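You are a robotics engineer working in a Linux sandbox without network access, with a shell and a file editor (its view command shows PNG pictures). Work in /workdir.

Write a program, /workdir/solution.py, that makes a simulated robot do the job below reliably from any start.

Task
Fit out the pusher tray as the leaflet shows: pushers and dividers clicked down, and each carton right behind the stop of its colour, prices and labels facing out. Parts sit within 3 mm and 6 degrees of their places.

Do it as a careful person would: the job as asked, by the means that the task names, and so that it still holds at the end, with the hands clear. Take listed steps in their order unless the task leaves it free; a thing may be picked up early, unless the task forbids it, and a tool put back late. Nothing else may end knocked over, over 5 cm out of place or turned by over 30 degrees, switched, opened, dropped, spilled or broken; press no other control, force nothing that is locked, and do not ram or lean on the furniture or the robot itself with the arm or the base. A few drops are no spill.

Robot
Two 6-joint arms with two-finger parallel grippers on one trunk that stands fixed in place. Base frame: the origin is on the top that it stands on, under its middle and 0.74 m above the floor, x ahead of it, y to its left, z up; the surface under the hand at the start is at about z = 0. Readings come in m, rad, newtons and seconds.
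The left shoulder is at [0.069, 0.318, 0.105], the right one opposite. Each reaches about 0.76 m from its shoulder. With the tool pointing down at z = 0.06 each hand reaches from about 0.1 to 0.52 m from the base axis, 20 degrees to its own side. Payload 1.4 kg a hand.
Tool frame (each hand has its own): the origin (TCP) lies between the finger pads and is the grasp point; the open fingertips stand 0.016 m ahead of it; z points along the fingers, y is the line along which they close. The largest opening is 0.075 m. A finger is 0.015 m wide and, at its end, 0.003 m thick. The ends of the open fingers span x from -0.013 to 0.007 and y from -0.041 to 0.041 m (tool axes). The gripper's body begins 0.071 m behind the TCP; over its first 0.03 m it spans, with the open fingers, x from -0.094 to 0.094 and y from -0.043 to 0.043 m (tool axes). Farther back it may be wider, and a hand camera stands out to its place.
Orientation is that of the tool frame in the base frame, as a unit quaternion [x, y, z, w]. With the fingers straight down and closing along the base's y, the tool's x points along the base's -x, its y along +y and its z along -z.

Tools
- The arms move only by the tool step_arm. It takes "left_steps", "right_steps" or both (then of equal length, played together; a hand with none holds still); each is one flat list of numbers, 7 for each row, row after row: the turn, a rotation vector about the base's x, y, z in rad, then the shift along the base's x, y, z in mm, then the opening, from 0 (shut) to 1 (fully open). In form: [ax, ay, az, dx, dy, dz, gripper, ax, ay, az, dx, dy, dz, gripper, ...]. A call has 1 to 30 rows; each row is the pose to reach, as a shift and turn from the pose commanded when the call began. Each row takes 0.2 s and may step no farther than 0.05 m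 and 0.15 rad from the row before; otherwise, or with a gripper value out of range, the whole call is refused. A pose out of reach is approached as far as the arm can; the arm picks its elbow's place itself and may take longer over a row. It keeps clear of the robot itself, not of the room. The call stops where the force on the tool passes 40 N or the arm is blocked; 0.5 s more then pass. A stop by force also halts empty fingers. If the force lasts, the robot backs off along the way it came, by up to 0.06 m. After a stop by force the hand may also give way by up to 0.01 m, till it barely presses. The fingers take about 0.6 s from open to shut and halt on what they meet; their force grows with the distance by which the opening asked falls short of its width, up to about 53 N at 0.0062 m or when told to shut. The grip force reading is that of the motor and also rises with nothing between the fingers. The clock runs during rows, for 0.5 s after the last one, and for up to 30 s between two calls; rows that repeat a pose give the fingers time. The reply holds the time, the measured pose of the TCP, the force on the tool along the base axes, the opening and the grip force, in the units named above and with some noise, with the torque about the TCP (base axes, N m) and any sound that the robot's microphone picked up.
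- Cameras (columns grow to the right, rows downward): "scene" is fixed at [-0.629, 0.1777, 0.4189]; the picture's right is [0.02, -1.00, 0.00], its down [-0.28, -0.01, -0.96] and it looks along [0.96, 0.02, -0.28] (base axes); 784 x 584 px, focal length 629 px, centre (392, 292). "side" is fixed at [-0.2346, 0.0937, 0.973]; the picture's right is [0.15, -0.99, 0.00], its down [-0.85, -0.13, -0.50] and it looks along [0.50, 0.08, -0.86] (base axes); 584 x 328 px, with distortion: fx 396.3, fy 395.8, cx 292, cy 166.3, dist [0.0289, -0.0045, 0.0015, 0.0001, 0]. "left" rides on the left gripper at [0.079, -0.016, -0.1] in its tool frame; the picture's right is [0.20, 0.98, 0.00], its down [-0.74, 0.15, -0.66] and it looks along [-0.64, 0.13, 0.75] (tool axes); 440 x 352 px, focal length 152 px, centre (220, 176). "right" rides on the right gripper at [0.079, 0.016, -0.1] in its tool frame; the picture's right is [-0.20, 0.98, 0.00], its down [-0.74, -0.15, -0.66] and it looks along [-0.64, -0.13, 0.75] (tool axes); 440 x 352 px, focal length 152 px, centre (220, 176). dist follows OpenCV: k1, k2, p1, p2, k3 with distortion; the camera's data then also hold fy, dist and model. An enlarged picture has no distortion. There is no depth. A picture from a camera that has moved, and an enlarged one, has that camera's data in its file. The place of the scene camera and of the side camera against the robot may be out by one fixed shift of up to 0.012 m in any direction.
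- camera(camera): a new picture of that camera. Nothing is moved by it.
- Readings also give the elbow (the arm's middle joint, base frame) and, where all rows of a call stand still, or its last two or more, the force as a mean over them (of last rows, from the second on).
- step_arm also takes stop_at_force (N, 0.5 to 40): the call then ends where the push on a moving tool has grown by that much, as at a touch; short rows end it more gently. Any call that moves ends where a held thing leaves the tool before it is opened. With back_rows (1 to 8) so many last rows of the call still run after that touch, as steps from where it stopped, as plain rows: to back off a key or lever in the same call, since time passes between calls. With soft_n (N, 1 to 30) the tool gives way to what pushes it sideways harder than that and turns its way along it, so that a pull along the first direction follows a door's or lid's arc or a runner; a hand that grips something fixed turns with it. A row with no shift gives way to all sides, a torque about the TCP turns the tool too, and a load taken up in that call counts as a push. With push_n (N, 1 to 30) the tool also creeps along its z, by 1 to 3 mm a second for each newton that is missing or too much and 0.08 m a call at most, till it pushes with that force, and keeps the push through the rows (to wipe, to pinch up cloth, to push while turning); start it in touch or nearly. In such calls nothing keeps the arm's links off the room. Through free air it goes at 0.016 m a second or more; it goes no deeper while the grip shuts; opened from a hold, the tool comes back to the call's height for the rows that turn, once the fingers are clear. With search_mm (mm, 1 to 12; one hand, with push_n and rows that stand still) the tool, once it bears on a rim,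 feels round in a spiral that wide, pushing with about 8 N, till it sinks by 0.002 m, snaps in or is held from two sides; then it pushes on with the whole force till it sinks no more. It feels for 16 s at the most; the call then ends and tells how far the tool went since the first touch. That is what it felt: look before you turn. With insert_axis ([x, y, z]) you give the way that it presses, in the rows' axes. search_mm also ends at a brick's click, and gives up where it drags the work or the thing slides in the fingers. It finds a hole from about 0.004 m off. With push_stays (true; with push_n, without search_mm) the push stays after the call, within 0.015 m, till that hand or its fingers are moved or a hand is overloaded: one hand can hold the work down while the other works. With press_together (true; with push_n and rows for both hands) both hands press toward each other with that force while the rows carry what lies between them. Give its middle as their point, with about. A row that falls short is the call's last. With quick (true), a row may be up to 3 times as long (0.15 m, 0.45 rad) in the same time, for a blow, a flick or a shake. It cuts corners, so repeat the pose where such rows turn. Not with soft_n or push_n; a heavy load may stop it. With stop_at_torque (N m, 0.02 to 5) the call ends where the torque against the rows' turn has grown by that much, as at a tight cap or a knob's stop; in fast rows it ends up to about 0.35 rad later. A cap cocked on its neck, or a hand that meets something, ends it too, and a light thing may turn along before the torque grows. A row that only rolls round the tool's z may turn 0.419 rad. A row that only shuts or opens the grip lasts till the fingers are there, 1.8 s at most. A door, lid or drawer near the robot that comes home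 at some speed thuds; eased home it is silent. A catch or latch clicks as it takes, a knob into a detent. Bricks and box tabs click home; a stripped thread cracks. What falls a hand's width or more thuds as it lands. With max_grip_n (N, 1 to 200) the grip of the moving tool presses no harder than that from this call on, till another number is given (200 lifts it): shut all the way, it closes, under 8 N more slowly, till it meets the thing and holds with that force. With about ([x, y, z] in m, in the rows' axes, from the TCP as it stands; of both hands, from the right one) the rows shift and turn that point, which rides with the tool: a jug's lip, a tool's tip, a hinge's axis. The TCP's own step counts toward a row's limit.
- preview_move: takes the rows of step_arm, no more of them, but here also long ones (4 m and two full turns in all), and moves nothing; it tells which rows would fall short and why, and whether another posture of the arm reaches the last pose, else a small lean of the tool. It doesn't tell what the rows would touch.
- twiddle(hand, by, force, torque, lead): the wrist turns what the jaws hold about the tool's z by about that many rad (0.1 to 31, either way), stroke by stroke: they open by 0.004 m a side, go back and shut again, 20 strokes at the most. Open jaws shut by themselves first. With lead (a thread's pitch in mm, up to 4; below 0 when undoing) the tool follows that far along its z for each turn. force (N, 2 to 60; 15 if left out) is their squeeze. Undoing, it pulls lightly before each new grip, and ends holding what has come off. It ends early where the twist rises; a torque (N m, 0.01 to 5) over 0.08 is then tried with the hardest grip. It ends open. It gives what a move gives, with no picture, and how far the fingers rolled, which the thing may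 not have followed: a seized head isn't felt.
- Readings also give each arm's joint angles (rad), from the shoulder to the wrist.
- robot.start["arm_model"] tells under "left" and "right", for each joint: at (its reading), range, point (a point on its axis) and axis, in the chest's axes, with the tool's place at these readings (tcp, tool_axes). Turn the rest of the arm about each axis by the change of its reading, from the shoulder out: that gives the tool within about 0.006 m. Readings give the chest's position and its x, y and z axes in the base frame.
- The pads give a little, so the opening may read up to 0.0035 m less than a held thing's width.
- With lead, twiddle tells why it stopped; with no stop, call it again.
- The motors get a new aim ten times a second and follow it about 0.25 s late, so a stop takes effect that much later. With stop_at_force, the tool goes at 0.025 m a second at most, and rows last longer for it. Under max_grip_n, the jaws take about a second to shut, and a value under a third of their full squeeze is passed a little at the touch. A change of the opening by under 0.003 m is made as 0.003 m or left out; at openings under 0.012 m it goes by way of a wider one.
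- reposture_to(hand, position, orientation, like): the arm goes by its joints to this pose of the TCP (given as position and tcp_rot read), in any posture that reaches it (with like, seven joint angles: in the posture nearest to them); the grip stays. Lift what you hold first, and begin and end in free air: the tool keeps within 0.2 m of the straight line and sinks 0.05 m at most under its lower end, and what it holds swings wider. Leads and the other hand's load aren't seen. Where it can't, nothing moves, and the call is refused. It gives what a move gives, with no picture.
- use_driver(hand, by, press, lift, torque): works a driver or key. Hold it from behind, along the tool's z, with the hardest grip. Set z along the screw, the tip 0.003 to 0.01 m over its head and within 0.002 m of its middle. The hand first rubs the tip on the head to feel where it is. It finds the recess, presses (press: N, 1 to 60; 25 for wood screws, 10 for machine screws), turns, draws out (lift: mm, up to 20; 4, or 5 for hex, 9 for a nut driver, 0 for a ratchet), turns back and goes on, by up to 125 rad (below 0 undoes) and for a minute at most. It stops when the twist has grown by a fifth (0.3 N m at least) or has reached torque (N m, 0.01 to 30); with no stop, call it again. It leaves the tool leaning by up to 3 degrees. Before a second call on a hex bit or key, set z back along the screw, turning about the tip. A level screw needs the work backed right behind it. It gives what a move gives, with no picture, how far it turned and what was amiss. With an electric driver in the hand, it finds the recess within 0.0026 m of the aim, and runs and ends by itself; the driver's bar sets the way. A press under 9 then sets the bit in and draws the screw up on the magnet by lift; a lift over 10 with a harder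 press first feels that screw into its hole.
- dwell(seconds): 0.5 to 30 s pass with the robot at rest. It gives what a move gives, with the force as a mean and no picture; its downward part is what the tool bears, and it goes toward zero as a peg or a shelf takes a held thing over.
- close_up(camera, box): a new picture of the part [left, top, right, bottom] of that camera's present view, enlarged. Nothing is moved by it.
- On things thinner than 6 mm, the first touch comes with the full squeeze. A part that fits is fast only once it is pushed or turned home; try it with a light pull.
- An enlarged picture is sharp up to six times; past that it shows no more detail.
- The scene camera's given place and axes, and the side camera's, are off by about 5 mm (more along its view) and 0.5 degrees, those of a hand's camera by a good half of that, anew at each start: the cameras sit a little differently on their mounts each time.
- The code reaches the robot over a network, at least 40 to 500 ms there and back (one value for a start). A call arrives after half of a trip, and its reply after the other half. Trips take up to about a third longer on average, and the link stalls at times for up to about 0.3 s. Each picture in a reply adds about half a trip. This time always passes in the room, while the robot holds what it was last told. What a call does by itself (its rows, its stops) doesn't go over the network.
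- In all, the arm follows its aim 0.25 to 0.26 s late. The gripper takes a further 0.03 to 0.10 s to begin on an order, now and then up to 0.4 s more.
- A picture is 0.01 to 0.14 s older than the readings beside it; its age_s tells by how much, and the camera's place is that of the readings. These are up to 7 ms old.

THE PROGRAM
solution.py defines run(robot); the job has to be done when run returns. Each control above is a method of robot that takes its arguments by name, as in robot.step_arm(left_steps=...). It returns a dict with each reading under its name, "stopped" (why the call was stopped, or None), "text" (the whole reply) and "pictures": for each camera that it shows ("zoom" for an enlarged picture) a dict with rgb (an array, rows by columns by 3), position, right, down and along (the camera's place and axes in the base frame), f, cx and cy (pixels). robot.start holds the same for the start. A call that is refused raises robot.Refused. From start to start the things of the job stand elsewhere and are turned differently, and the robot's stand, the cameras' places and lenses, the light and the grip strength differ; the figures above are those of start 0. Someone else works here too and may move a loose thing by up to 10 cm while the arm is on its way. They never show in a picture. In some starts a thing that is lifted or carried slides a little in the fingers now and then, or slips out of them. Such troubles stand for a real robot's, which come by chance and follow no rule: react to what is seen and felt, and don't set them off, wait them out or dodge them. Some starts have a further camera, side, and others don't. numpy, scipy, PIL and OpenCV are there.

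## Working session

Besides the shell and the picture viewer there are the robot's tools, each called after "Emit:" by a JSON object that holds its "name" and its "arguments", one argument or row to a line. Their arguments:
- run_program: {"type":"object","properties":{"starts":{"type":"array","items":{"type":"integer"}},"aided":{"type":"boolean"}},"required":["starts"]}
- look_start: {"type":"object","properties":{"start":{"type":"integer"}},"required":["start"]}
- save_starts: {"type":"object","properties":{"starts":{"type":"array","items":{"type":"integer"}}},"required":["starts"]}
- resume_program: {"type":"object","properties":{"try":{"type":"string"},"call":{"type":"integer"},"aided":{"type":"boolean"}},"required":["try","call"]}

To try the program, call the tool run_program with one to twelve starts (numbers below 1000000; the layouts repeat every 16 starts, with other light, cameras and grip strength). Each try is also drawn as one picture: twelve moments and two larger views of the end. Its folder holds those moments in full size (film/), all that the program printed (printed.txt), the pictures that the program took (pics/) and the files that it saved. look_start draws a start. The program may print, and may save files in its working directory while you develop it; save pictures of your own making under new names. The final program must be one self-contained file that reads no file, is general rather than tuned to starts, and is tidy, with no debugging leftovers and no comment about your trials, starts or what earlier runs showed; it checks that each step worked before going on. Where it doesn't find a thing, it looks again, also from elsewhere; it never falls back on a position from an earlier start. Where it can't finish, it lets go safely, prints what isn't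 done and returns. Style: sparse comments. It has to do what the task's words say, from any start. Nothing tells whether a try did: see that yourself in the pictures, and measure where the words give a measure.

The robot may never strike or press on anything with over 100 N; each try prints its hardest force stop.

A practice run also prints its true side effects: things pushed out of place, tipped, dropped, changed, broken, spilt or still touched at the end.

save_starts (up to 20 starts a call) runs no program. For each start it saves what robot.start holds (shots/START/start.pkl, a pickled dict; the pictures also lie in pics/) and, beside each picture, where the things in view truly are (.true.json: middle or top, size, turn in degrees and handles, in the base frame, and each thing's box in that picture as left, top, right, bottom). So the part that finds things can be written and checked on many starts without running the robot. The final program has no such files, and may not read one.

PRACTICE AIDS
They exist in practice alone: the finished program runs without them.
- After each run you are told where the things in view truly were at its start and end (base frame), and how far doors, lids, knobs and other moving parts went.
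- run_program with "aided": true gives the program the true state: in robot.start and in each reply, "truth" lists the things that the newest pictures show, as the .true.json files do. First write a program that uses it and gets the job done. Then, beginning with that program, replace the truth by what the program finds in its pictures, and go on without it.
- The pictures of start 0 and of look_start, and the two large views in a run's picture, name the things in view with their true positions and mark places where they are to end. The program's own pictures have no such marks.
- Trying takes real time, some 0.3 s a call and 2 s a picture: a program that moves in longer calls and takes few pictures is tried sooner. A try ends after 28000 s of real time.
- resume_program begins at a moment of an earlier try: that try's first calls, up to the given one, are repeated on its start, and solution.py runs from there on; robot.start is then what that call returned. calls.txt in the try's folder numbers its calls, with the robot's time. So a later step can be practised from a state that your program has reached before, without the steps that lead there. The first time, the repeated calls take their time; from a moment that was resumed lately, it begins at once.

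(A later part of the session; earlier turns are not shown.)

```bash
cd /workdir; wc -l src/*.py dev/*.py; cat src/00_head.py src/12_parts.py src/14_robot.py
```

```text
   104 src/00_head.py
    72 src/10_solids.py
    59 src/12_parts.py
    21 src/14_robot.py
   189 src/20_arm.py
   200 src/30_fit.py
    74 src/35_adjust.py
    98 src/40_space.py
   120 src/42_kinds.py
    67 src/45_shot.py
   110 src/47_find.py
   115 src/50_world.py
   248 src/52_survey.py
   211 src/55_plan.py
   347 src/60_job.py
    34 dev/base0.py
    15 dev/c0.py
    57 dev/dbg.py
    26 dev/dims.py
    37 dev/env.py
    55 dev/kin0.py
    11 dev/lay.py
     6 dev/m.py
    10 dev/plot.py
    23 dev/pshapes.py
     8 dev/r0.py
    19 dev/rect.py
     3 dev/sub.py
    16 dev/t1.py
    16 dev/t10.py
     7 dev/t11.py
    19 dev/t12.py
     8 dev/t13.py
    14 dev/t14.py
    22 dev/t15.py
    21 dev/t2.py
    15 dev/t20.py
     9 dev/t21.py
    21 dev/t22.py
    15 dev/t23.py
    19 dev/t24.py
    26 dev/t25.py
     7 dev/t26.py
     6 dev/t27.py
    22 dev/t3.py
    38 dev/t30.py
    30 dev/t31.py
    10 dev/t32.py
    18 dev/t33.py
    16 dev/t34.py
    11 dev/t35.py
    19 dev/t4.py
    31 dev/t5.py
     9 dev/t6.py
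    19 dev/t7.py
    18 dev/t8.py
    11 dev/t9.py
    12 dev/tile.py
    42 dev/util.py
   146 dev/vis0.py
   115 dev/x0.py
     6 dev/x1.py
  3153 total
"""Fits out the pusher tray: pushers, dividers, lane stops, then cartons."""
import heapq
import itertools
from functools import cached_property, lru_cache

import cv2
import numpy as np
from scipy.linalg import block_diag
from scipy.sparse.csgraph import dijkstra
from scipy.spatial import ConvexHull, cKDTree
from scipy.spatial.distance import cdist
from scipy.spatial.transform import Rotation

PI = np.pi
MM = 0.001
DEG = PI / 180
UP = np.array([0.0, 0.0, 1.0])
inv = np.linalg.inv


class Trouble(Exception):
    """A step did not work out; the caller may look again and retry."""


class NoWay(Trouble):
    """No collision-free route was found; nothing has moved."""


# ---------------------------------------------------------------- frames

def rotm(w):
    return cv2.Rodrigues(np.asarray(w, float))[0]


def rotv(R):
    return Rotation.from_matrix(R).as_rotvec()


def frame(p=(0, 0, 0), R=None):
    T = np.eye(4)
    T[:3, 3] = p
    if R is not None:
        T[:3, :3] = R
    return T


def shift(x=0.0, y=0.0, z=0.0):
    return frame((x, y, z))


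def turn(x=0.0, y=0.0, z=0.0):
    return frame(R=rotm((x, y, z)))


def flat(x, y, yaw, z=0.0):
    return frame((x, y, z), rotm((0, 0, yaw)))


def place(T, P):
    return np.asarray(P) @ T[:3, :3].T + T[:3, 3]


def carried(poses, P):
    return P @ poses[..., :3, :3].swapaxes(-1, -2) + poses[..., None, :3, 3]


def shifted(poses, d):
    poses = poses + np.zeros(np.shape(d)[:-1] + (1, 1))
    poses[..., :3, 3] += d
    return poses


def nudge(d):
    return frame(d[:3], rotm(d[3:]))


def offset(A, B):
    """Shift and turn that lead from A to B, in A's axes."""
    D = inv(A) @ B
    return np.r_[D[:3, 3], rotv(D[:3, :3])]


def apart(A, B):
    d = offset(A, B)
    return np.linalg.norm(d[:3]), np.linalg.norm(d[3:])


def blend(A, B, t):
    w = rotv(B[:3, :3] @ A[:3, :3].T)
    return frame(A[:3, 3] + t * (B[:3, 3] - A[:3, 3]), rotm(t * w) @ A[:3, :3])


def yaw_of(T):
    return np.arctan2(-T[0, 1], T[1, 1])


def wrap(a, period=2 * PI):
    return (a + period / 2) % period - period / 2


def unit(v):
    return v / (np.linalg.norm(v, axis=-1, keepdims=True) + 1e-12)


WIDTH = {'red': 44, 'green': 52, 'blue': 60}
LANES = ('red', 'green', 'blue')
FLOOR = 12.3
POCKETS = (-0.078, 0.0, 0.078)


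def lane_places():
    """Where the dividers and the middles of the lanes lie across the tray (mm)."""
    walls = np.cumsum([0] + [WIDTH[c] + 8.3 for c in LANES])
    walls -= walls[-1] / 2
    return walls, (walls[1:] + walls[:-1]) / 2


def tray_shape():
    walls, lanes = lane_places()
    notches = sorted([(x, 3.9) for x in walls] + [(x, 13) for x in lanes])
    xs = [-104.5] + [x + s * w / 2 for x, w in notches for s in (-1, 1)] + [104.5]
    solids = [box(-106, 106, -100, 92, 0.5, FLOOR, 2, BLACK), box(-104.5, 104.5, -98, -93.1, FLOOR, 26, 1, RAIL)]
    for x0, x1 in zip(xs[::2], xs[1::2]):
        solids += [box(x0, x1, s * 80.3, s * 88.3, FLOOR, 22, 1, RAIL) for s in (-1, 1)]
    for x0, x1 in zip([-104.5, *(walls[1:] - 3.5)], [*(walls[:-1] + 3.5), 104.5]):
        solids.append(box(x0, x1, -93.1, -88.3, FLOOR, 26, 1, RAIL))
    return Shape(solids)


def pusher_shape():
    return Shape([box(-14, 14, -79.3, 79.3, 0, 10, 1.5, GREY), box(-6, 6, -87, -79.3, 0, 10, 1.5, GREY),
                  box(-6, 6, 79.3, 87, 0, 10, 1.5, GREY), box(-12.3, 12.3, 56, 76.5, 10, 34, 4, GREY),
                  box(-18.6, 18.6, 35.8, 39.5, 11, 70, 1.2, DARK), box(-8, 8, 39.5, 50, 11, 30, 1.2, DARK)])


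def divider_shape():
    arc = [(75 + 12 * np.cos(a), 40 + 12 * np.sin(a)) for a in np.linspace(0, PI / 2, 4)] + [(87, 0)]
    plate = Solid([(x, s * y, z) for x in (-1.5, 1.5) for y, z in arc for s in (-1, 1)], 0.5, PALE)
    return Shape([plate, box(-7, 7, -79.3, 79.3, 0, 6, 1, RAIL)])


TRAY, PUSHER, DIVIDER = tray_shape(), pusher_shape(), divider_shape()
STOPS = {c: Shape([box(-w / 2, w / 2, -2, 2, 0, 44, 1, PAINT[c])]) for c, w in WIDTH.items()}
CARTONS = {c: Shape([box(-w / 2, w / 2, -15, 15, 0, 96, 0.5, PAINT[c])]) for c, w in WIDTH.items()}


def holder_shape():
    pockets = [box(x - w / 2 - 3, x + w / 2 + 3, s * 2.6, s * 5.6, 12, 24, 0.5, WOOD)
               for x, w in ((-78, 52), (0, 60), (78, 44)) for s in (-1, 1)]
    return Shape([box(-120, 120, -30, 30, 0, 12, 1.5, WOOD)] + pockets)


def wedge(x0, x1, section, rgb=BLACK):
    return Shape([Solid([(x, y, z) for x in (x0, x1) for y, z in section], 0, rgb)], 0.02)


HOLDER = holder_shape()
LEAFLET = wedge(-210, 210, ((-76, 2), (74, 262), (74, 2)), PAPER)
LEAFLET_BULK = wedge(-222, 222, ((-84, 0), (74, 274), (190, 274), (190, 0)))
LEAFLET_ZONE = wedge(-370, 260, ((155, 0), (310, 275), (450, 275), (450, 0)))
WALL = Shape([box(-1500, 1500, 425, 600, 0, 1500)])


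def finger_shape(s):
    def slab(z0, x0, y0, z1, x1, y1):
        return Solid([(x, s * y, z) for z, xs, ys in ((z0, x0, y0), (z1, x1, y1)) for x in (xs, 7) for y in (0, ys)])
    return Shape([slab(16, -11, 3, -10, -30, 6), slab(-10, -30, 6, -52, -80, 23), slab(-48, -100, 24, -72, -100, 24)], 0.007)


def fingers(T, gap):
    return [(shifted(T, T[..., :3, 1] * np.expand_dims(s * gap / 2, -1)), FINGERS[s]) for s in (-1, 1)]


FINGERS = {s: finger_shape(s) for s in (-1, 1)}
PALM = Shape([box(-92, 14, -44, 44, -100, -60), box(-78, -10, -34, 34, -170, -100)], 0.016)
CAMERA = Shape([box(-16, 22, -19, 19, -24, 12), box(-95, -16, -20, 20, -34, -6)], 0.012)
LINKS = [Shape([box(-33, 33, -38, 38, -35, 200), box(-36, 36, -50, 50, 200, 300)], 0.03),
         Shape([box(-95, 35, -50, 50, -35, 55), box(-92, -28, -36, 36, 55, 278)], 0.03),
         Shape([box(-92, 35, -38, 38, -32, 108)], 0.025)]
ARM_FOOT = Shape([prism(48, 0, 70), box(-42, 42, -104, 104, 0, 6)])
MAST = [(np.eye(4), Shape([prism(56, 0, 42), prism(46, 42, 90)])),
        (shift(z=0.09) @ turn(y=-0.37), Shape([prism(32, 0, 720)]))]
```

```bash
cd /workdir; cat src/20_arm.py src/40_space.py src/42_kinds.py
```

```text
# ---------------------------------------------------------------- arms

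SHOULDER, UPPER, FORE, WRIST, BEND = (0.02, 0.1052), 0.264, 0.2522, 0.074, 0.2403
TOOL = np.array([0.044, 0.0, 0.1663])
LOW = np.array([-2.57, -1.5, 0.1, -1.535, 0.1, -2.06])
HIGH = np.array([3.0, 2.0, 3.0, 1.535, 3.04, 2.06])
STICTION = np.array([0.7, 1.1, 1.3, -1.5, 1.2, 1.1]) * DEG
OPEN = 0.075


def spin(axis, a):
    R = np.zeros(np.shape(a) + (3, 3))
    i, j = (axis + 1) % 3, (axis + 2) % 3
    R[..., axis, axis] = 1
    R[..., i, i] = R[..., j, j] = np.cos(a)
    R[..., j, i] = np.sin(a)
    R[..., i, j] = -R[..., j, i]
    return R


def forward(q):
    """Poses of the upper arm, the forearm, the wrist and the tool over the arm's foot."""
    lean = np.cumsum(q[..., 1:4], -1)
    spans = np.stack([np.sin(lean - (0, BEND, 0)), np.cos(lean - (0, BEND, 0))], -1) * [[UPPER], [FORE], [WRIST]]
    r, z = np.moveaxis(np.cumsum(np.concatenate([0 * spans[..., :1, :] + SHOULDER, spans], -2), -2), -1, 0)
    T = np.zeros(q.shape[:-1] + (4, 4, 4))
    T[..., :3, :3, :3] = spin(2, q[..., :1]) @ spin(1, lean)
    T[..., 3, :3, :3] = T[..., 2, :3, :3] @ spin(0, q[..., 4] - PI / 2) @ spin(2, q[..., 5])
    T[..., 3] = np.stack([r * np.cos(q[..., :1]), r * np.sin(q[..., :1]), z, 1 + 0 * z], -1)
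    T[..., 3, :3, 3] += T[..., 3, :3, :3] @ TOOL
    return np.moveaxis(T, -3, 0)


def backward(T, foot):
    """Joint angles for tool poses; out of reach the elbow comes out straight."""
    w = T[..., :3, 3] - TOOL[0] * T[..., :3, 0] - TOOL[2] * T[..., :3, 2] - foot
    heading = np.arctan2(w[..., 1], w[..., 0])
    c, s = np.cos(heading), np.sin(heading)
    across = [c * T[..., 1, i] - s * T[..., 0, i] for i in range(3)]
    lean = np.arctan2(c * T[..., 0, 2] + s * T[..., 1, 2], T[..., 2, 2]) % (2 * PI)
    r = np.hypot(w[..., 0], w[..., 1]) - SHOULDER[0] - WRIST * np.sin(lean)
    z = w[..., 2] - SHOULDER[1] - WRIST * np.cos(lean)
    elbow = np.arccos(((r * r + z * z - UPPER ** 2 - FORE ** 2) / (2 * UPPER * FORE)).clip(-1, 1))
    shoulder = np.arctan2(r, z) - np.arctan2(FORE * np.sin(elbow), UPPER + FORE * np.cos(elbow))
    return np.stack([heading, shoulder, elbow + BEND, lean - shoulder - elbow - BEND,
                     np.arccos(across[2].clip(-1, 1)), np.arctan2(across[0], across[1])], -1)


def slack(q):
    """How far the joints are from their limits and from a straight elbow."""
    return np.minimum(np.minimum(q - LOW, HIGH - q).min(-1), 0.5 * (q[..., 2] - BEND - 0.3))


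def camera_pose(data):
    R = np.array([data['right'], data['down'], data['along']], float).T
    return frame(data['position'], Rotation.from_matrix(R).as_matrix())


class Arm:
    """One arm. Joint angles are as the motors read them; poses are true ones, as far as the trim knows.

    The trim holds six joint offsets, four sags, the camera's offset and the foot's shift."""

    def __init__(self, robot, side):
        self.robot, self.side = robot, side
        self.foot = np.array([0.06, 0.3 if side == 'left' else -0.3, 0.0])
        self.trim, self.tables = np.zeros(19), []
        self.opening, self.squeeze, self.load, self.snapped = OPEN, 200, None, False
        self.read(robot.start)
        self.aim = self.q
        self.mount = inv(self.tool()) @ camera_pose(robot.start['pictures'][side])

    def read(self, reply):
        R = Rotation.from_quat(reply[self.side + '_tcp_rot']).as_matrix()
        self.q = backward(frame(reply[self.side + '_position'], R), self.foot)
        self.gap = reply[self.side + '_finger_gap']
        self.force = np.array(reply[self.side + '_contact_force'])

    def error(self, q, trim):
        lean = np.sin(np.cumsum(q[..., 1:4], -1) - (0, BEND, 0)) * (0.5, 0.3, 0.12)
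        weight = np.concatenate([0 * q[..., :1], np.cumsum(lean[..., ::-1], -1)[..., ::-1],
                                 -0.1 * np.cos(q[..., 4:5]), 0 * q[..., :1]], -1)
        return trim[:6] + weight * np.r_[0, trim[6:10], 0]

    def chain(self, q, trim=None):
        trim = self.trim if trim is None else trim
        return frame(self.foot + trim[16:]) @ forward(q + self.error(q, trim))

    def tool(self, q=None):
        return self.chain(self.q if q is None else q)[3]

    def camera(self, q, trim=None):
        trim = self.trim if trim is None else trim
        return self.chain(q, trim)[3] @ self.mount @ nudge(trim[10:16])

    def hand(self, T, gap):
        return fingers(T, gap) + [(T, PALM), (T @ frame(self.mount[:3, 3]), CAMERA)]

    def body(self, q, gap):
        """The arm as [(pose, shape)]: the hand's four pieces, then the links."""
        *links, T = self.chain(q)
        return self.hand(T, gap) + list(zip(links, LINKS))

    def joints(self, T):
        q = backward(T, self.foot + self.trim[16:])
        return q - self.error(q - self.trim[:6], self.trim)

    def leaning(self, T, pivot):
        """Joint angles for tool poses, tilted outward about the pivot as far as the wrist needs."""
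        for _ in range(4):
            q = self.joints(T)
            excess = np.maximum(q[..., 3] - 1.47, 0.2 * (BEND + 0.5 - q[..., 2]))
            tilt = np.zeros(T.shape) + np.eye(4)
            tilt[..., :3, :3] = spin(2, q[..., 0]) @ spin(1, -excess.clip(0, 0.12)) @ spin(2, -q[..., 0])
            T = shifted(tilt @ shifted(T, -pivot), pivot)
        return self.joints(T)

    def send(self, path, opening=None, squeeze=None, **options):
        """Plays joint angles as rows, one each."""
        self.opening = self.opening if opening is None else opening
        if squeeze not in (None, self.squeeze):
            self.squeeze = options['max_grip_n'] = squeeze
        for i in range(0, len(path), 30):
            A, *poses = forward(np.array([self.aim, *path[i:i + 30]]))[3]
            rows = [np.r_[rotv(T[:3, :3] @ A[:3, :3].T), (T - A)[:3, 3] / MM, self.opening / OPEN] for T in poses]
            reply = self.robot.step_arm(**{self.side + '_steps': np.ravel(rows).tolist()}, **options)
            self.read(reply)
            self.snapped |= 'snap' in reply['text'] or 'click' in reply['text']
            self.aim = self.q if reply['stopped'] else path[i:i + 30][-1]
            log_reply(self, reply)  #D
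            if reply['stopped']:
                raise Trouble(f"the {self.side} arm was stopped: {reply['stopped']}")

    def steps(self, q, start=None, stride=0.04):
        """Joint angles from the aim to q, finely enough for rows."""
        start = self.aim if start is None else start
        T = forward(np.linspace(start, q, 9))[3]
        n = 8 * max(max(np.divide(apart(A, B), (stride, 3 * stride))) for A, B in zip(T, T[1:]))
        return list(np.linspace(start, q, int(n) + 2)[1:])

    def move(self, waypoints, **options):
        path = [self.aim]
        for q in waypoints:
            path += self.steps(q, path[-1]) + [q]
        self.send(path[1:], **options)

    def part(self, opening):
        """Takes the strain off the joints and opens the fingers."""
        self.send(self.steps(self.q) + [self.q] * 2)
        self.send([self.aim] * 4, opening)

    def holds(self, grasp):
        return max(grasp.width - 6 * MM, 0.9 * MM) < self.gap < grasp.width + 6 * MM

    @staticmethod
    def dithered(path, first, last):
        """The path with a shake on it, which frees the joints from their friction."""
        size = np.linspace(first, last, len(path)) * np.resize([1, 1, -1, -1], len(path))
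        return list(np.array(path) + size[:, None] * STICTION) + [path[-1]] * 2

    def settle(self, T, within=1.2 * MM, tries=3):
        """Comes to rest at a pose nearby, in free air."""
        q = self.joints(T)
        for n in range(tries):
            self.send(self.steps(q, stride=0.02) + self.dithered([q] * 22, 1.5, 0.6))
            self.aim = self.q
            if np.less(apart(T, self.tool()), (within, 6 * within)).all():
                break
        log('   settle', n, offset(T, self.tool()) * U)  #D

    def creep(self, T, lead=0.0, stride=0.0015):
        """Goes straight and slowly to a pose; lead is added to the joints' aim."""
        A, B = self.tool(self.aim), self.tool(self.joints(T) + lead)
        n = int(max(np.divide(apart(A, B), (stride, 5 * stride)))) + 4
        self.send(self.dithered(self.joints(np.array([blend(A, B, t) for t in np.linspace(0, 1, n)])), 1.05, 1.05))

    def creep_to(self, T, within=1.5 * MM):
        """Creeps, and once or twice more for what the arm has lagged."""
        for n in range(3):
            self.creep(T, (self.aim - self.q) * (n > 0))
            log('   creep', (self.tool() - T)[:3, 3] * 1e3, offset(T, self.tool())[3:] / DEG, 'lag', (self.tool() - self.tool(self.aim))[:3, 3] * 1e3, self.force)  #D
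            if apart(T, self.tool())[0] < within:
                return
            if apart(self.tool(self.aim), self.tool())[0] > 0.013:
                break
        if apart(T, self.tool())[0] > 0.007:
            raise Trouble(f'something is in the way of the {self.side} hand')


# ---------------------------------------------------------------- keeping clear

AMPLE = 0.03


def room(movers, obstacles):
    """The least room between moving shapes [(poses, shape)] and fixed ones [(pose, shape)], for each pose."""
    least = np.full(len(movers[0][0]), AMPLE)
    if not obstacles:
        return least
    middles = np.array([place(T, shape.middle) for T, shape in obstacles])
    radii = np.array([shape.radius for _, shape in obstacles])
    for poses, shape in movers:
        P = carried(poses, shape.middle[None])[:, 0]
        near = cdist(middles, P) < radii[:, None] + shape.radius + AMPLE
        for k in np.flatnonzero(near.any(1)):
            back, other = inv(obstacles[k][0]), obstacles[k][1]
            i = np.flatnonzero(near[k])
            i = i[other.distance(place(back, P[i])) < shape.radius + least[i]]
            if len(i):
                X = carried(back @ poses[i], shape.points)
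                d = np.maximum(other.corners.min(0) - X, X - other.corners.max(0)).max(2)
                close = d < least[i, None]
                d[close] = other.distance(X[close])
                least[i] = np.minimum(least[i], d.min(1))
    return least


def lowest(movers):
    return np.min([carried(poses, shape.corners)[..., 2].min(-1) for poses, shape in movers], axis=0)


class Space:
    """What one arm has to keep clear of; its load is (pose in the tool's frame, shape)."""

    def __init__(self, arm, obstacles, load=None, floor=0.0):
        self.arm, self.obstacles, self.load, self.floor = arm, obstacles, load, floor

    def hand(self, body):
        return body[:4] + ([(body[2][0] @ self.load[0], self.load[1])] if self.load else [])

    def height(self, Q):
        return lowest(self.hand(self.arm.body(Q, self.arm.gap)))

    def clearance(self, Q, gap, grazing=False):
        """The room in each posture; grazing lets the fingers and the load touch the table."""
        body = self.arm.body(Q, gap)
        hand, links = self.hand(body), body[4:]
        back = inv(links[0][0])
        return np.min([room(hand, self.obstacles + [(frame(self.arm.foot), ARM_FOOT)]),
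                       lowest(hand[2:4] if grazing else hand) - self.floor,
                       room(links, self.obstacles) - 5 * MM,
                       room([(back @ T, shape) for T, shape in hand], [(np.eye(4), LINKS[0])])], axis=0)

    def route(self, start, goal, gap):
        """Waypoints from start to goal that keep clear, or None."""
        nodes = np.array([start, goal])
        ends = self.clearance(nodes, gap)
        rng = np.random.default_rng(1)
        weights, passes = np.array([1.5, 1, 1, 0.8, 0.7, 0.4]), {}

        def passable(i, j, margin):
            Q = np.linspace(nodes[i], nodes[j], int(np.abs((nodes[i] - nodes[j]) * weights).sum() / 0.06) + 4)
            ease = [r - 2 * MM + 0.03 * np.abs(Q - q).sum(1) for r, q in zip(ends, (start, goal))]
            need = np.minimum(margin, np.minimum(*ease))
            return all((self.clearance(Q[k::4], gap) >= need[k::4]).all() for k in (2, 0, 1, 3))

        for margin, count in ((0.022, 0), (0.022, 40), (0.018, 80), (0.012, 120)):
            t = rng.uniform(-0.4, 1.4, (4 * count, 1)).clip(0, 1)
            Q = start + t * (goal - start) + rng.normal(size=(len(t), 6)) * rng.uniform(0.03, 0.5, t.shape)
            Q[:, 1] -= rng.uniform(0, 0.6, len(Q))
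            Q = Q[slack(Q) > 0.05][:count]
            if len(Q):
                nodes = np.vstack([nodes, Q[self.clearance(Q, gap) > margin]])
            cost = cdist(nodes * weights, nodes * weights) + 0.2
            for _ in range(60):
                path = shortest(cost, 0, 1)
                if not path:
                    break
                for i, j in zip(path, path[1:]):
                    if (i, j, margin) not in passes:
                        passes[i, j, margin] = passes[j, i, margin] = passable(i, j, margin)
                    if not passes[i, j, margin]:
                        cost[i, j] = cost[j, i] = 0
                        break
                else:
                    return list(nodes[path[1:]])
        return None


def shortest(cost, start, goal):
    before = dijkstra(cost, indices=start, return_predecessors=True)[1]
    path = [goal]
    while before[path[0]] >= 0:
        path.insert(0, before[path[0]])
    return path if path[0] == start else None


# ---------------------------------------------------------------- kinds of things

def rests_of(shape):
    """The poses in which a shape stays on a level top."""
    weights = [ConvexHull(s.corners).volume for s in shape.solids]
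    centre = np.average([s.corners.mean(0) for s in shape.solids], axis=0, weights=weights)
    rests = []
    for *n, d in ConvexHull(shape.corners).equations:
        T = frame((0, 0, -d), Rotation.align_vectors([-UP], [n])[0].as_matrix())
        P, c = place(T, shape.corners), place(T, centre)
        margin = -(ConvexHull(P[P[:, 2] < 0.1 * MM, :2]).equations @ (*c[:2], 1)).max()
        if margin > 0.12 * c[2] and not any(R[2, :3] @ T[2, :3] > 0.995 for R in rests):
            rests.append(T)
    return sorted(rests, key=lambda T: -T[2, 2])


class Grasp:
    """The tool's pose on a thing, the width between the pads, their squeeze and how unwelcome the grasp is."""

    def __init__(self, G, width, squeeze, cost):
        self.G, self.width, self.squeeze, self.cost = G, width, squeeze, cost
        self.opening, self.parting = min(OPEN, width + 0.024), min(OPEN, width + 0.011)


def pinch(point, axis, width, bite=8, squeeze=200, cost=0.0):
    """Grasps from all round a closing axis, with the fingertips so far beyond the point (mm)."""
    k = 'xyz'.index(axis)
    y, z = np.eye(3)[k], np.eye(3)[k - 1]
    G = frame(np.array(point) * MM, np.c_[np.cross(y, z), y, z])
    return [Grasp(G @ turn(y=a * DEG) @ turn(z=roll) @ shift(z=(bite - 16) * MM), width * MM, squeeze, cost)
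            for a in range(0, 360, 15) for roll in (0, PI)]


class Kind:
    """A sort of thing. Its flips leave its shape as it is; its marks tell them apart."""

    def __init__(self, name, shape, stuff, axes='', rests=None, marks=None, pinches=()):
        self.name, self.shape, self.marks, self.pinches = name, shape, marks, pinches
        self.stuff = [STUFF[s] for s in stuff]
        self.flips = [np.eye(4)] + [frame(shape.middle) @ turn(**{a: PI}) @ frame(-shape.middle) for a in axes]
        self.rests = rests or rests_of(shape)

    def distance(self, A, B):
        P = self.shape.corners
        return min(np.linalg.norm(place(A @ F, P) - place(B, P), axis=1).max() for F in self.flips)

    def settled(self, T):
        """The nearest pose of rest."""
        m = place(T, self.shape.middle)
        R = min((R @ F for R in self.rests for F in self.flips),
                key=lambda R: np.linalg.norm(R[2, :3] - T[2, :3]) + 10 * abs(place(R, self.shape.middle)[2] - m[2]))
        R = turn(z=yaw_of(T @ inv(R))) @ R
        return shift(*(m - place(R, self.shape.middle))[:2]) @ R

    @cached_property
    def grasps(self):
        """The grasps in which only the pads touch the thing."""
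        grasps = sum(self.pinches, [])
        G, width = np.array([g.G for g in grasps]), np.array([g.width for g in grasps])
        body = [(G, PALM)] + [(G @ shift(0.079, y, -0.1), CAMERA) for y in (-0.016, 0.016)]
        own = [(np.eye(4), self.shape)]
        fine = (room(fingers(G, width + 6 * MM), own) > 0.5 * MM) & (room(body, own) > 8 * MM)
        return list(itertools.compress(grasps, fine))

    @cached_property
    def templates(self):
        """For each pose of rest on the table, points on the thing and points just beside it."""
        rng, templates = np.random.default_rng(0), []
        for R in self.rests:
            raised = place(R, self.shape.corners)[:, 2].min() > 0.005
            if raised or any(np.allclose((R @ F)[2], S[2], atol=0.004) for S, _, _ in templates for F in self.flips):
                continue
            R = shift(*-place(R, self.shape.middle)[:2]) @ R
            on = rng.permutation(place(R, self.shape.skin(0.007)))
            on = on[on[:, 2] < 0.1]
            off = on[rng.integers(len(on), size=2000)] + unit(rng.normal(size=(2000, 3))) * 0.018
            off = off[(self.shape.distance(place(inv(R), off)) > 0.011) & (off[:, 2] > 0) & (off[:, 2] < 0.1)]
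            templates.append((R, on[:110], off[:70]))
        return templates


def marks(shape, front, back):
    """Points on both faces, their normals, and whether they are printed over; front and back take x and z in mm."""
    w, d, h = shape.corners.max(0) / MM
    x, z = np.mgrid[8 - w:w - 7.9:(w - 8) / 2, 4:h - 3:4].reshape(2, -1)
    return (np.vstack([np.c_[x, 0 * x + y, z] for y in (-d, d)]) * MM, np.repeat([(0, -1, 0), (0, 1, 0)], len(x), 0),
            np.r_[front(x, z), back(x, z)])


def stop_kind(c):
    price = marks(STOPS[c], lambda x, z: abs(z - 31) < 9, lambda x, z: z < 0)
    side = WIDTH[c] / 2 - 9
    pinches = [pinch((x, 0, z), 'y', 4, bite, cost=abs(x) / 40 + (z != 34) / 2)
               for x in (-side, 0, side) for z, bite in ((39, 6), (34, 8), (10, 8))]
    pinches += [pinch((0, 0, 22), 'x', WIDTH[c], 2, 20, 1), pinch((0, 0, 22), 'z', 44, 2, 20, 1)]
    return Kind(c + ' stop', STOPS[c], [c], 'zxy', [shift(z=0.012)] + rests_of(STOPS[c]), price, pinches)


def carton_kind(c):
    label = marks(CARTONS[c], lambda x, z: (abs(z - 71) < 16) | (np.hypot(x, z - 33) < 0.28 * WIDTH[c]),
                  lambda x, z: abs(z - 18.5) < 13)
    pinches = [pinch((x, 0, z), 'y', 30, 8, 9, 0.1 * (x != 0)) for x, z in ((0, 77), (-9, 77), (9, 77), (0, 48), (0, 19))]
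    pinches += [pinch((0, 0, z), 'x', WIDTH[c], 8, 9, (WIDTH[c] - 36) / 30) for z in (77, 48, 19)]
    return Kind(c + ' carton', CARTONS[c], [c], 'zxy', marks=label, pinches=pinches)


UPRIGHT = [np.eye(4)]
TRAY_KIND = Kind('tray', TRAY, ['dark'], rests=UPRIGHT)
LEAFLET_KIND = Kind('leaflet', LEAFLET, ['grey', 'dark'], rests=UPRIGHT)
HOLDER_KIND = Kind('stop holder', HOLDER, ['wood'], 'z', UPRIGHT)
PUSHER_KIND = Kind('pusher', PUSHER, ['grey', 'dark'], pinches=[
    pinch((0, 65, 20), 'x', 25), pinch((0, 70, 23), 'x', 25, cost=0.6), pinch((0, -45, 5), 'x', 28, 3, cost=3), pinch((0, 0, 5), 'x', 28, 3, cost=3),
    pinch((0, -45, 5), 'z', 10, 6, cost=2), pinch((0, 0, 5), 'z', 10, 6, cost=2)])
DIVIDER_KIND = Kind('divider', DIVIDER, ['grey'], 'z', pinches=[
    *(pinch((0, y, 34), 'x', 3, cost=(y / 50) ** 2) for y in (-60, -25, 0, 25, 60)),
    *(pinch((0, y, 26), 'z', 52, 5, 25, 1 + (y / 50) ** 2) for y in (-40, 0, 40))])
STOP_KINDS = {c: stop_kind(c) for c in LANES}
CARTON_KINDS = {c: carton_kind(c) for c in LANES}
```

```bash
cd /workdir; cat src/50_world.py src/55_plan.py
```

```text
# ---------------------------------------------------------------- the table and what stands on it

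CRUISE = 0.13
CANOPY = Shape([box(-170, 170, -150, 140, 0, 350)])


class Thing:
    """A thing of the job: not found, resting at a spot, held by an arm or fitted into the tray."""

    def __init__(self, kind):
        self.kind, self.shape, self.name = kind, kind.shape, kind.name
        self.spot = self.arm = self.grasp = self.grip = self.seat = self.last = None
        self.banned, self.match = [], 0.0

    @property
    def T(self):
        if self.arm:
            return self.arm.tool() @ self.grip
        if self.seat:
            return self.spot.T @ self.seat.at
        return self.spot and self.spot.T

    def take(self, arm, grasp, grip):
        self.leave(None)
        self.arm, self.grasp, self.grip, arm.load = arm, grasp, grip, self

    def leave(self, spot, seat=None):
        if self.T is not None:
            self.last = self.T
        if self.arm:
            self.arm.load = None
        self.arm, self.spot, self.seat = None, spot, seat


class World:
    """What is known of the things, and how the arms get about among them."""

    def __init__(self, robot):
        self.robot = robot
        self.arms = [Arm(robot, side) for side in ('left', 'right')]
        kinds = [TRAY_KIND, LEAFLET_KIND, HOLDER_KIND, *CARTON_KINDS.values(), *STOP_KINDS.values()]
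        self.things = [Thing(kind) for kind in kinds + 3 * [PUSHER_KIND] + 4 * [DIVIDER_KIND]]
        self.tray, self.leaflet, self.holder = self.things[:3]
        self.bounds, self.floor, self.table = [], 0.1, None

    def other(self, arm):
        return self.arms[arm is self.arms[0]]

    def scene(self, *but):
        return [(t.T, t.shape) for t in self.things if t.T is not None and t not in but]

    def fixtures(self, but=None):
        return self.bounds + MAST + [(frame(arm.foot), ARM_FOOT) for arm in self.arms if arm is not but]

    def space(self, arm, but=None, parked=False):
        """What the arm has to keep clear of, with the other arm as it stands or parked."""
        other, load = self.other(arm), arm.load is not but and arm.load
        body = other.body(self.rest_posture(other), OPEN) if parked else other.body(other.q, other.gap)
        return Space(arm, self.scene(but, arm.load, self.leaflet) + self.fixtures(arm) + body,
                     load and (load.grip, load.shape), self.floor)

    def free_spots(self, thing, count):
        """Upright poses, well clear of all else, on the part of the table that is known to be there."""
        low, high = self.table.min_bound, self.table.max_bound
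        X = np.array([flat(*p) for p in np.random.default_rng(0).uniform((*low, 0), (*high, 2 * PI), (20 * count, 3))])
        corners = carried(X, thing.shape.corners)[..., :2]
        X = X[(corners @ self.table.equations[:, :2].T + self.table.equations[:, 2]).max((1, 2)) < 0]
        return X[room([(X, thing.shape)], self.scene(thing) + self.fixtures()) >= AMPLE][:count]

    def rest_posture(self, arm):
        side = np.sign(arm.foot[1])
        Q = np.array([(side * a, -0.62 - back, 1.95 + back, 1.42, PI / 2, 0)
                      for back in (0, 0.25, 0.45) for a in (1.0, 0.5, 1.6, 2.2, 0)] + [(2.9, 0, 1.5, 1.35, PI / 2, 0)])
        body = arm.body(Q, OPEN)
        over_tray = room(body, [(self.tray.T, CANOPY)] if self.tray.spot else [])
        return Q[(np.minimum(room(body, self.bounds + MAST), 0.025) + 0.1 * over_tray).argmax()]

    def travel(self, arm, q, opening=None):
        space, gap = self.space(arm), max(arm.gap, opening or 0)
        for floor in (min(CRUISE, *space.height(np.array([arm.aim, q]))) - 0.024, 0):
            space.floor = max(floor, self.floor)
            waypoints = space.route(arm.aim, q, gap)
            if waypoints:
                return arm.move(waypoints + [q], opening=opening)
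        raise NoWay(f'no free way for the {arm.side} arm')

    def ladder(self, arm, T, gap):
        """Postures straight up from a tool pose, to above all that stands on the table if the arm gets there."""
        poses = shifted(T, np.arange(0, 0.17, 0.016)[:, None] * UP)
        Q, space = arm.leaning(poses, poses[:, :3, 3]), self.space(arm)
        clear = space.clearance(Q, gap, True)
        fine = (slack(Q) > 0.02) & (clear > np.minimum(0.012, np.maximum.accumulate(clear) - 3 * MM))
        fine[1:] &= space.height(Q[:-1]) < CRUISE
        fine[0] = True
        return list(Q[np.logical_and.accumulate(fine)])

    def descend(self, arm, T, opening=None):
        self.park(self.other(arm))
        rungs = self.ladder(arm, T, opening or arm.gap)
        self.travel(arm, rungs[-1], opening)
        if len(rungs) > 1:
            arm.move(rungs[-2::-1] + rungs[:1])

    def ascend(self, arm):
        rungs = self.ladder(arm, arm.tool(arm.aim), arm.gap)
        if len(rungs) > 1:
            arm.move(rungs[1:])

    def park(self, arm):
        q = self.rest_posture(arm)
        if np.abs(arm.aim - q).max() > 0.1:
            self.ascend(arm)
            self.travel(arm, q)


# ---------------------------------------------------------------- choosing grasps

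class Seat:
    """A place in the tray, the offsets by which a part comes in, and how far below it the hand may aim (mm)."""

    def __init__(self, kind, at, entry, push):
        self.kind, self.at, self.push = kind, shift(*np.array(at) * MM), push * MM
        self.entry = [shift(*np.array(e) * MM) for e in entry]

    @staticmethod
    def posture(arm, S, E, G):
        X = S @ E
        return arm.leaning(X @ G, X[:3, 3]) if E[2, 3] > 0.03 else arm.joints(X @ G)


def stages():
    walls, lanes = lane_places()
    return [[Seat(PUSHER_KIND, (x, 0, FLOOR), [(0, 0, 20)], 6) for x in lanes],
            [Seat(DIVIDER_KIND, (x, 0, FLOOR), [(aside, 0, 82), (aside / 3, 0, 20)], 38)
             for x, aside in zip(walls, (-5, 2, 2, 0))],
            [Seat(STOP_KINDS[c], (x, -90.7, FLOOR), [(0, 0, 23)], 14) for x, c in zip(lanes, LANES)],
            [Seat(CARTON_KINDS[c], (x, -73, 22.3), [(0, 42, 54), (0, 42, 8), (0, 9, 5)], 0) for x, c in zip(lanes, LANES)]]


STAGES = stages()
DONE, ONWARD = -2, -1


def levelled(T, gap, skew=0.0):
    """Tool poses set to close level (or at a skew) and raised off the table; and whether that took but little."""
    y = unit(T[..., :3, 1] * (1, 1, 0) + (1e-6, 0, 0))
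    x = unit(np.cross(y, T[..., :3, 2]) + (0, 1e-6, 0))
    if skew:
        axis = np.cross(y, UP)
        x, y = (v * np.cos(skew) + np.cross(axis, v) * np.sin(skew)
                + axis * (axis * v).sum(-1, keepdims=True) * (1 - np.cos(skew)) for v in (x, y))
    L = T.copy()
    L[..., :3, :3] = np.stack([x, y, np.cross(x, y)], -1)
    L = shifted(L, 8 * MM * (T - L)[..., :3, 2])
    lift = np.maximum(0, -carried(L, np.array([(-0.011, 0, 0.016), (0.007, 0, 0.016)]))[..., 2].min(-1))
    L = shifted(L, lift[..., None] * UP)
    return L, (np.abs(T[..., 2, 1]) < 0.25) & (lift < 7 * MM) & (L[..., 2, 2] < -0.2) & (lowest(fingers(L, gap)) > -0.5 * MM)


def widened(opening, skew):
    return np.minimum(OPEN, opening + 0.028 * abs(skew))


def strain(arm, Q):
    """What the first of the postures costs, with all of them within the joints' range."""
    margin = slack(Q)
    tool = forward(Q[0])[3][..., 2, :3]
    cost = 2 * (1 - margin[0] / 0.25).clip(0) ** 2 + (1 - margin.min(0) / 0.06).clip(0)
    cost += 0.8 * (1 + tool[..., 2]) + 1.5 * (tool @ arm.mount[:3, 2] + 0.7).clip(0)
    return np.where(margin.min(0) > 0.02, cost, np.inf)


class Planner:
    """Finds the cheapest chain of grasps that takes a thing to a goal, by way of the table or from hand to hand.

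    A hold is an arm with a grasp. The goals are seats, or poses on the table."""

    def __init__(self, world, thing, goals):
        self.world, self.thing, self.goals = world, thing, goals
        self.grasps = thing.kind.grasps + ([thing.grasp] if thing.arm else [])
        self.G, self.opening, self.parting, self.extra = (
            np.array([getattr(g, name) for g in self.grasps]) for name in ('G', 'opening', 'parting', 'cost'))
        self.holds = list(itertools.product(world.arms, self.grasps))
        self.spaces = {arm: world.space(arm, thing, parked=True) for arm in world.arms}
        self.mates, self.checked = {}, {}

    def tightness(self, arm, Q, gap, cost, least, ample):
        """Adds to the costs for postures that come close to something."""
        i = np.flatnonzero(np.isfinite(cost))
        if len(i):
            clear = self.spaces[arm].clearance(Q[:, i].reshape(-1, 6), np.tile(gap[i], len(Q)), True)
            clear = clear.reshape(len(Q), -1).min(0)
            cost[i] += np.where(clear > least, 4 * (1 - clear / ample).clip(0) ** 2, np.inf)
        return cost

    def on_table(self, arm, X, skew=0.0):
        T, fine = levelled(X @ self.G, widened(self.opening, skew), skew)
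        high = shifted(T, 0.07 * UP)
        Q = np.array([arm.joints(T), arm.joints(shifted(T, 0.03 * UP)), arm.leaning(high, high[..., :3, 3])])
        return Q, np.where(fine, strain(arm, Q) + self.extra, np.inf)

    def in_air(self, arm, X):
        Q = np.array([arm.joints(X @ self.G @ shift(z=-back)) for back in (0, 0.03, 0.07)])
        margin = slack(Q).min(0)
        cost = 2 * (1 - margin / 0.3).clip(0) ** 2 + 0.5 * (1 + (X @ self.G)[..., 2, 2])
        return Q, np.where(margin > 0.08, cost + self.extra, np.inf)

    def table_cost(self, arm, X, skew=0.0):
        Q, cost = self.on_table(arm, X, skew)
        return self.tightness(arm, Q, widened(self.opening, skew), cost + abs(skew) * 4, 2 * MM, 15 * MM)

    @cached_property
    def picks(self):
        """What it costs to pick the thing up with each hold, and the skew for it. A standing divider gives way."""
        X = self.thing.T
        skews = np.array([0, -12, 12, -24, 24, -36, 36] if self.thing.kind is DIVIDER_KIND and X[2, 2] > 0.9 else [0]) * DEG
        cost = np.array([np.concatenate([self.table_cost(arm, X, skew) for arm in self.world.arms]) for skew in skews])
        cost[:, [hold in self.thing.banned for hold in self.holds]] = np.inf
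        return cost.min(0), skews[cost.argmin(0)]

    def seat_cost(self, arm, S, seat, flip):
        G = flip @ self.G
        Q = np.array([seat.posture(arm, S, E, G) for E in [np.eye(4), *seat.entry, shift(z=0.04)]])
        cost = np.where(levelled(S @ G, self.parting)[1], strain(arm, Q) + self.extra, np.inf)
        return self.tightness(arm, Q, self.parting, cost, 0.5 * MM, 8 * MM)

    @cached_property
    def ends(self):
        """The ways to finish as (goal, the thing's pose there), and what each costs with each hold."""
        kind, ends, costs = self.thing.kind, [], []
        for goal in self.goals:
            for F in kind.flips[:2 if kind is DIVIDER_KIND else 1]:
                seat = isinstance(goal, Seat)
                X = self.world.tray.T @ goal.at if seat else goal
                ends.append((goal, X @ F))
                costs.append(np.concatenate([self.seat_cost(arm, X, goal, F) if seat else self.table_cost(arm, X @ F)
                                             for arm in self.world.arms]))
        return ends, np.array(costs)

    @cached_property
    def stations(self):
        """Poses for a change of grasp, whether each is in the air, and what each costs with each hold."""
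        world, rng = self.world, np.random.default_rng(len(self.thing.banned))
        spots = world.free_spots(self.thing, 300) if self.thing.kind not in STOP_KINDS.values() else np.zeros((0, 4, 4))
        P = rng.uniform((0.14, -0.15, 0.17), (0.42, 0.2, 0.34), (3000, 3))
        P = P[np.min([shape.distance(place(inv(T), P)) for T, shape in world.fixtures()], axis=0) > 0.12][:1200]
        air = np.array([frame(p, R) for p, R in zip(P, Rotation.random(len(P), rng).as_matrix())])
        air = air @ frame(-self.thing.shape.middle)
        cost = [np.vstack([self.on_table(arm, spots[:, None])[1] + 1.5, self.in_air(arm, air[:, None])[1] + 3])
                for arm in world.arms]
        return np.concatenate([spots, air]), np.arange(len(cost[0])) >= len(spots), np.hstack(cost)

    def fellows(self, n):
        """The holds that can take the thing from hold n in the air."""
        if n not in self.mates:
            arm, grasp = self.holds[n]
            other, hand = self.world.other(arm), arm.hand(grasp.G, grasp.parting)
            clear = np.min([room(other.hand(self.G @ shift(z=-back), self.opening), hand) for back in (0, 0.03)], axis=0)
            self.mates[n] = np.concatenate([(clear > 6 * MM) & (a is other) for a in self.world.arms])
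        return self.mates[n]

    def posture(self, s, n):
        X, aloft, _ = self.stations
        arm, grasp = self.holds[n]
        return (self.in_air if aloft[s] else self.on_table)(arm, X[s])[0][:, n % len(self.grasps)], grasp.opening

    def works(self, s, n, m):
        """Checks a change from hold n to hold m; what fails is struck from the costs."""
        _, aloft, cost = self.stations
        for k in (n, m):
            if (s, k) not in self.checked and cost[s, k] < np.inf:
                self.checked[s, k] = True
                if self.spaces[self.holds[k][0]].clearance(*self.posture(s, k), True).min() < 0.016:
                    cost[s, k] = np.inf
            if cost[s, k] == np.inf:
                return False
        for j, k in ((n, m), (m, n)) if aloft[s] else ():
            (Q, gap), other = self.posture(s, k), self.holds[k][0]
            if Space(self.holds[j][0], other.body(Q[0], gap)).clearance(*self.posture(s, j)).min() < 4 * MM:
                cost[s, m] = np.inf
                return False
        return True

    def search(self, most=np.inf):
        """The plan's cost and its steps as (arm, grasp, pose at which it ends, how), or None."""
        thing, (ends, finish) = self.thing, self.ends
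        if thing.arm:
            begin = np.array([0 if hold == (thing.arm, thing.grasp) else np.inf for hold in self.holds])
        else:
            begin = self.picks[0]
        last = finish.min(0)
        guess = np.minimum(last, last.min() + 3)
        heap = sorted((c + guess[n], c, n, -1, -1) for n, c in enumerate(begin) if c + guess[n] < np.inf)
        reached, checks = {}, 0

        def offer(n, targets):
            _, aloft, cost = self.stations
            s = np.flatnonzero(cost[:, n] < np.inf)
            total = cost[s, n, None] + cost[np.ix_(s, targets)]
            total[np.ix_(aloft[s], ~self.fellows(n)[targets])] = np.inf
            for k in np.flatnonzero(total.min(0, initial=np.inf) < np.inf):
                c = reached[n][0] + total[:, k].min()
                heapq.heappush(heap, (c + guess[targets[k]], c, targets[k], n, s[total[:, k].argmin()]))

        while heap and heap[0][0] < most and checks < 600:
            _, c, m, n, s = heapq.heappop(heap)
            if m == DONE:
                goal, X = ends[finish[:, n].argmin()]
                steps = [(*self.holds[n], X, goal)]
                while reached[n][1] >= 0:
                    _, n, s = reached[n]
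                    steps.insert(0, (*self.holds[n], self.stations[0][s], 'air' if self.stations[1][s] else 'table'))
                return c, steps, 0.0 if thing.arm else self.picks[1][n]
            if m == ONWARD:
                offer(n, [k for k in range(len(self.holds)) if k not in reached])
            elif m not in reached:
                checks += n >= 0
                if n >= 0 and not self.works(s, n, m):
                    offer(n, [m])
                    continue
                reached[m] = c, n, s
                heapq.heappush(heap, (c + last[m], c + last[m], DONE, m, -1))
                heapq.heappush(heap, (c + last.min() + 3, c, ONWARD, m, -1))
        return None
```

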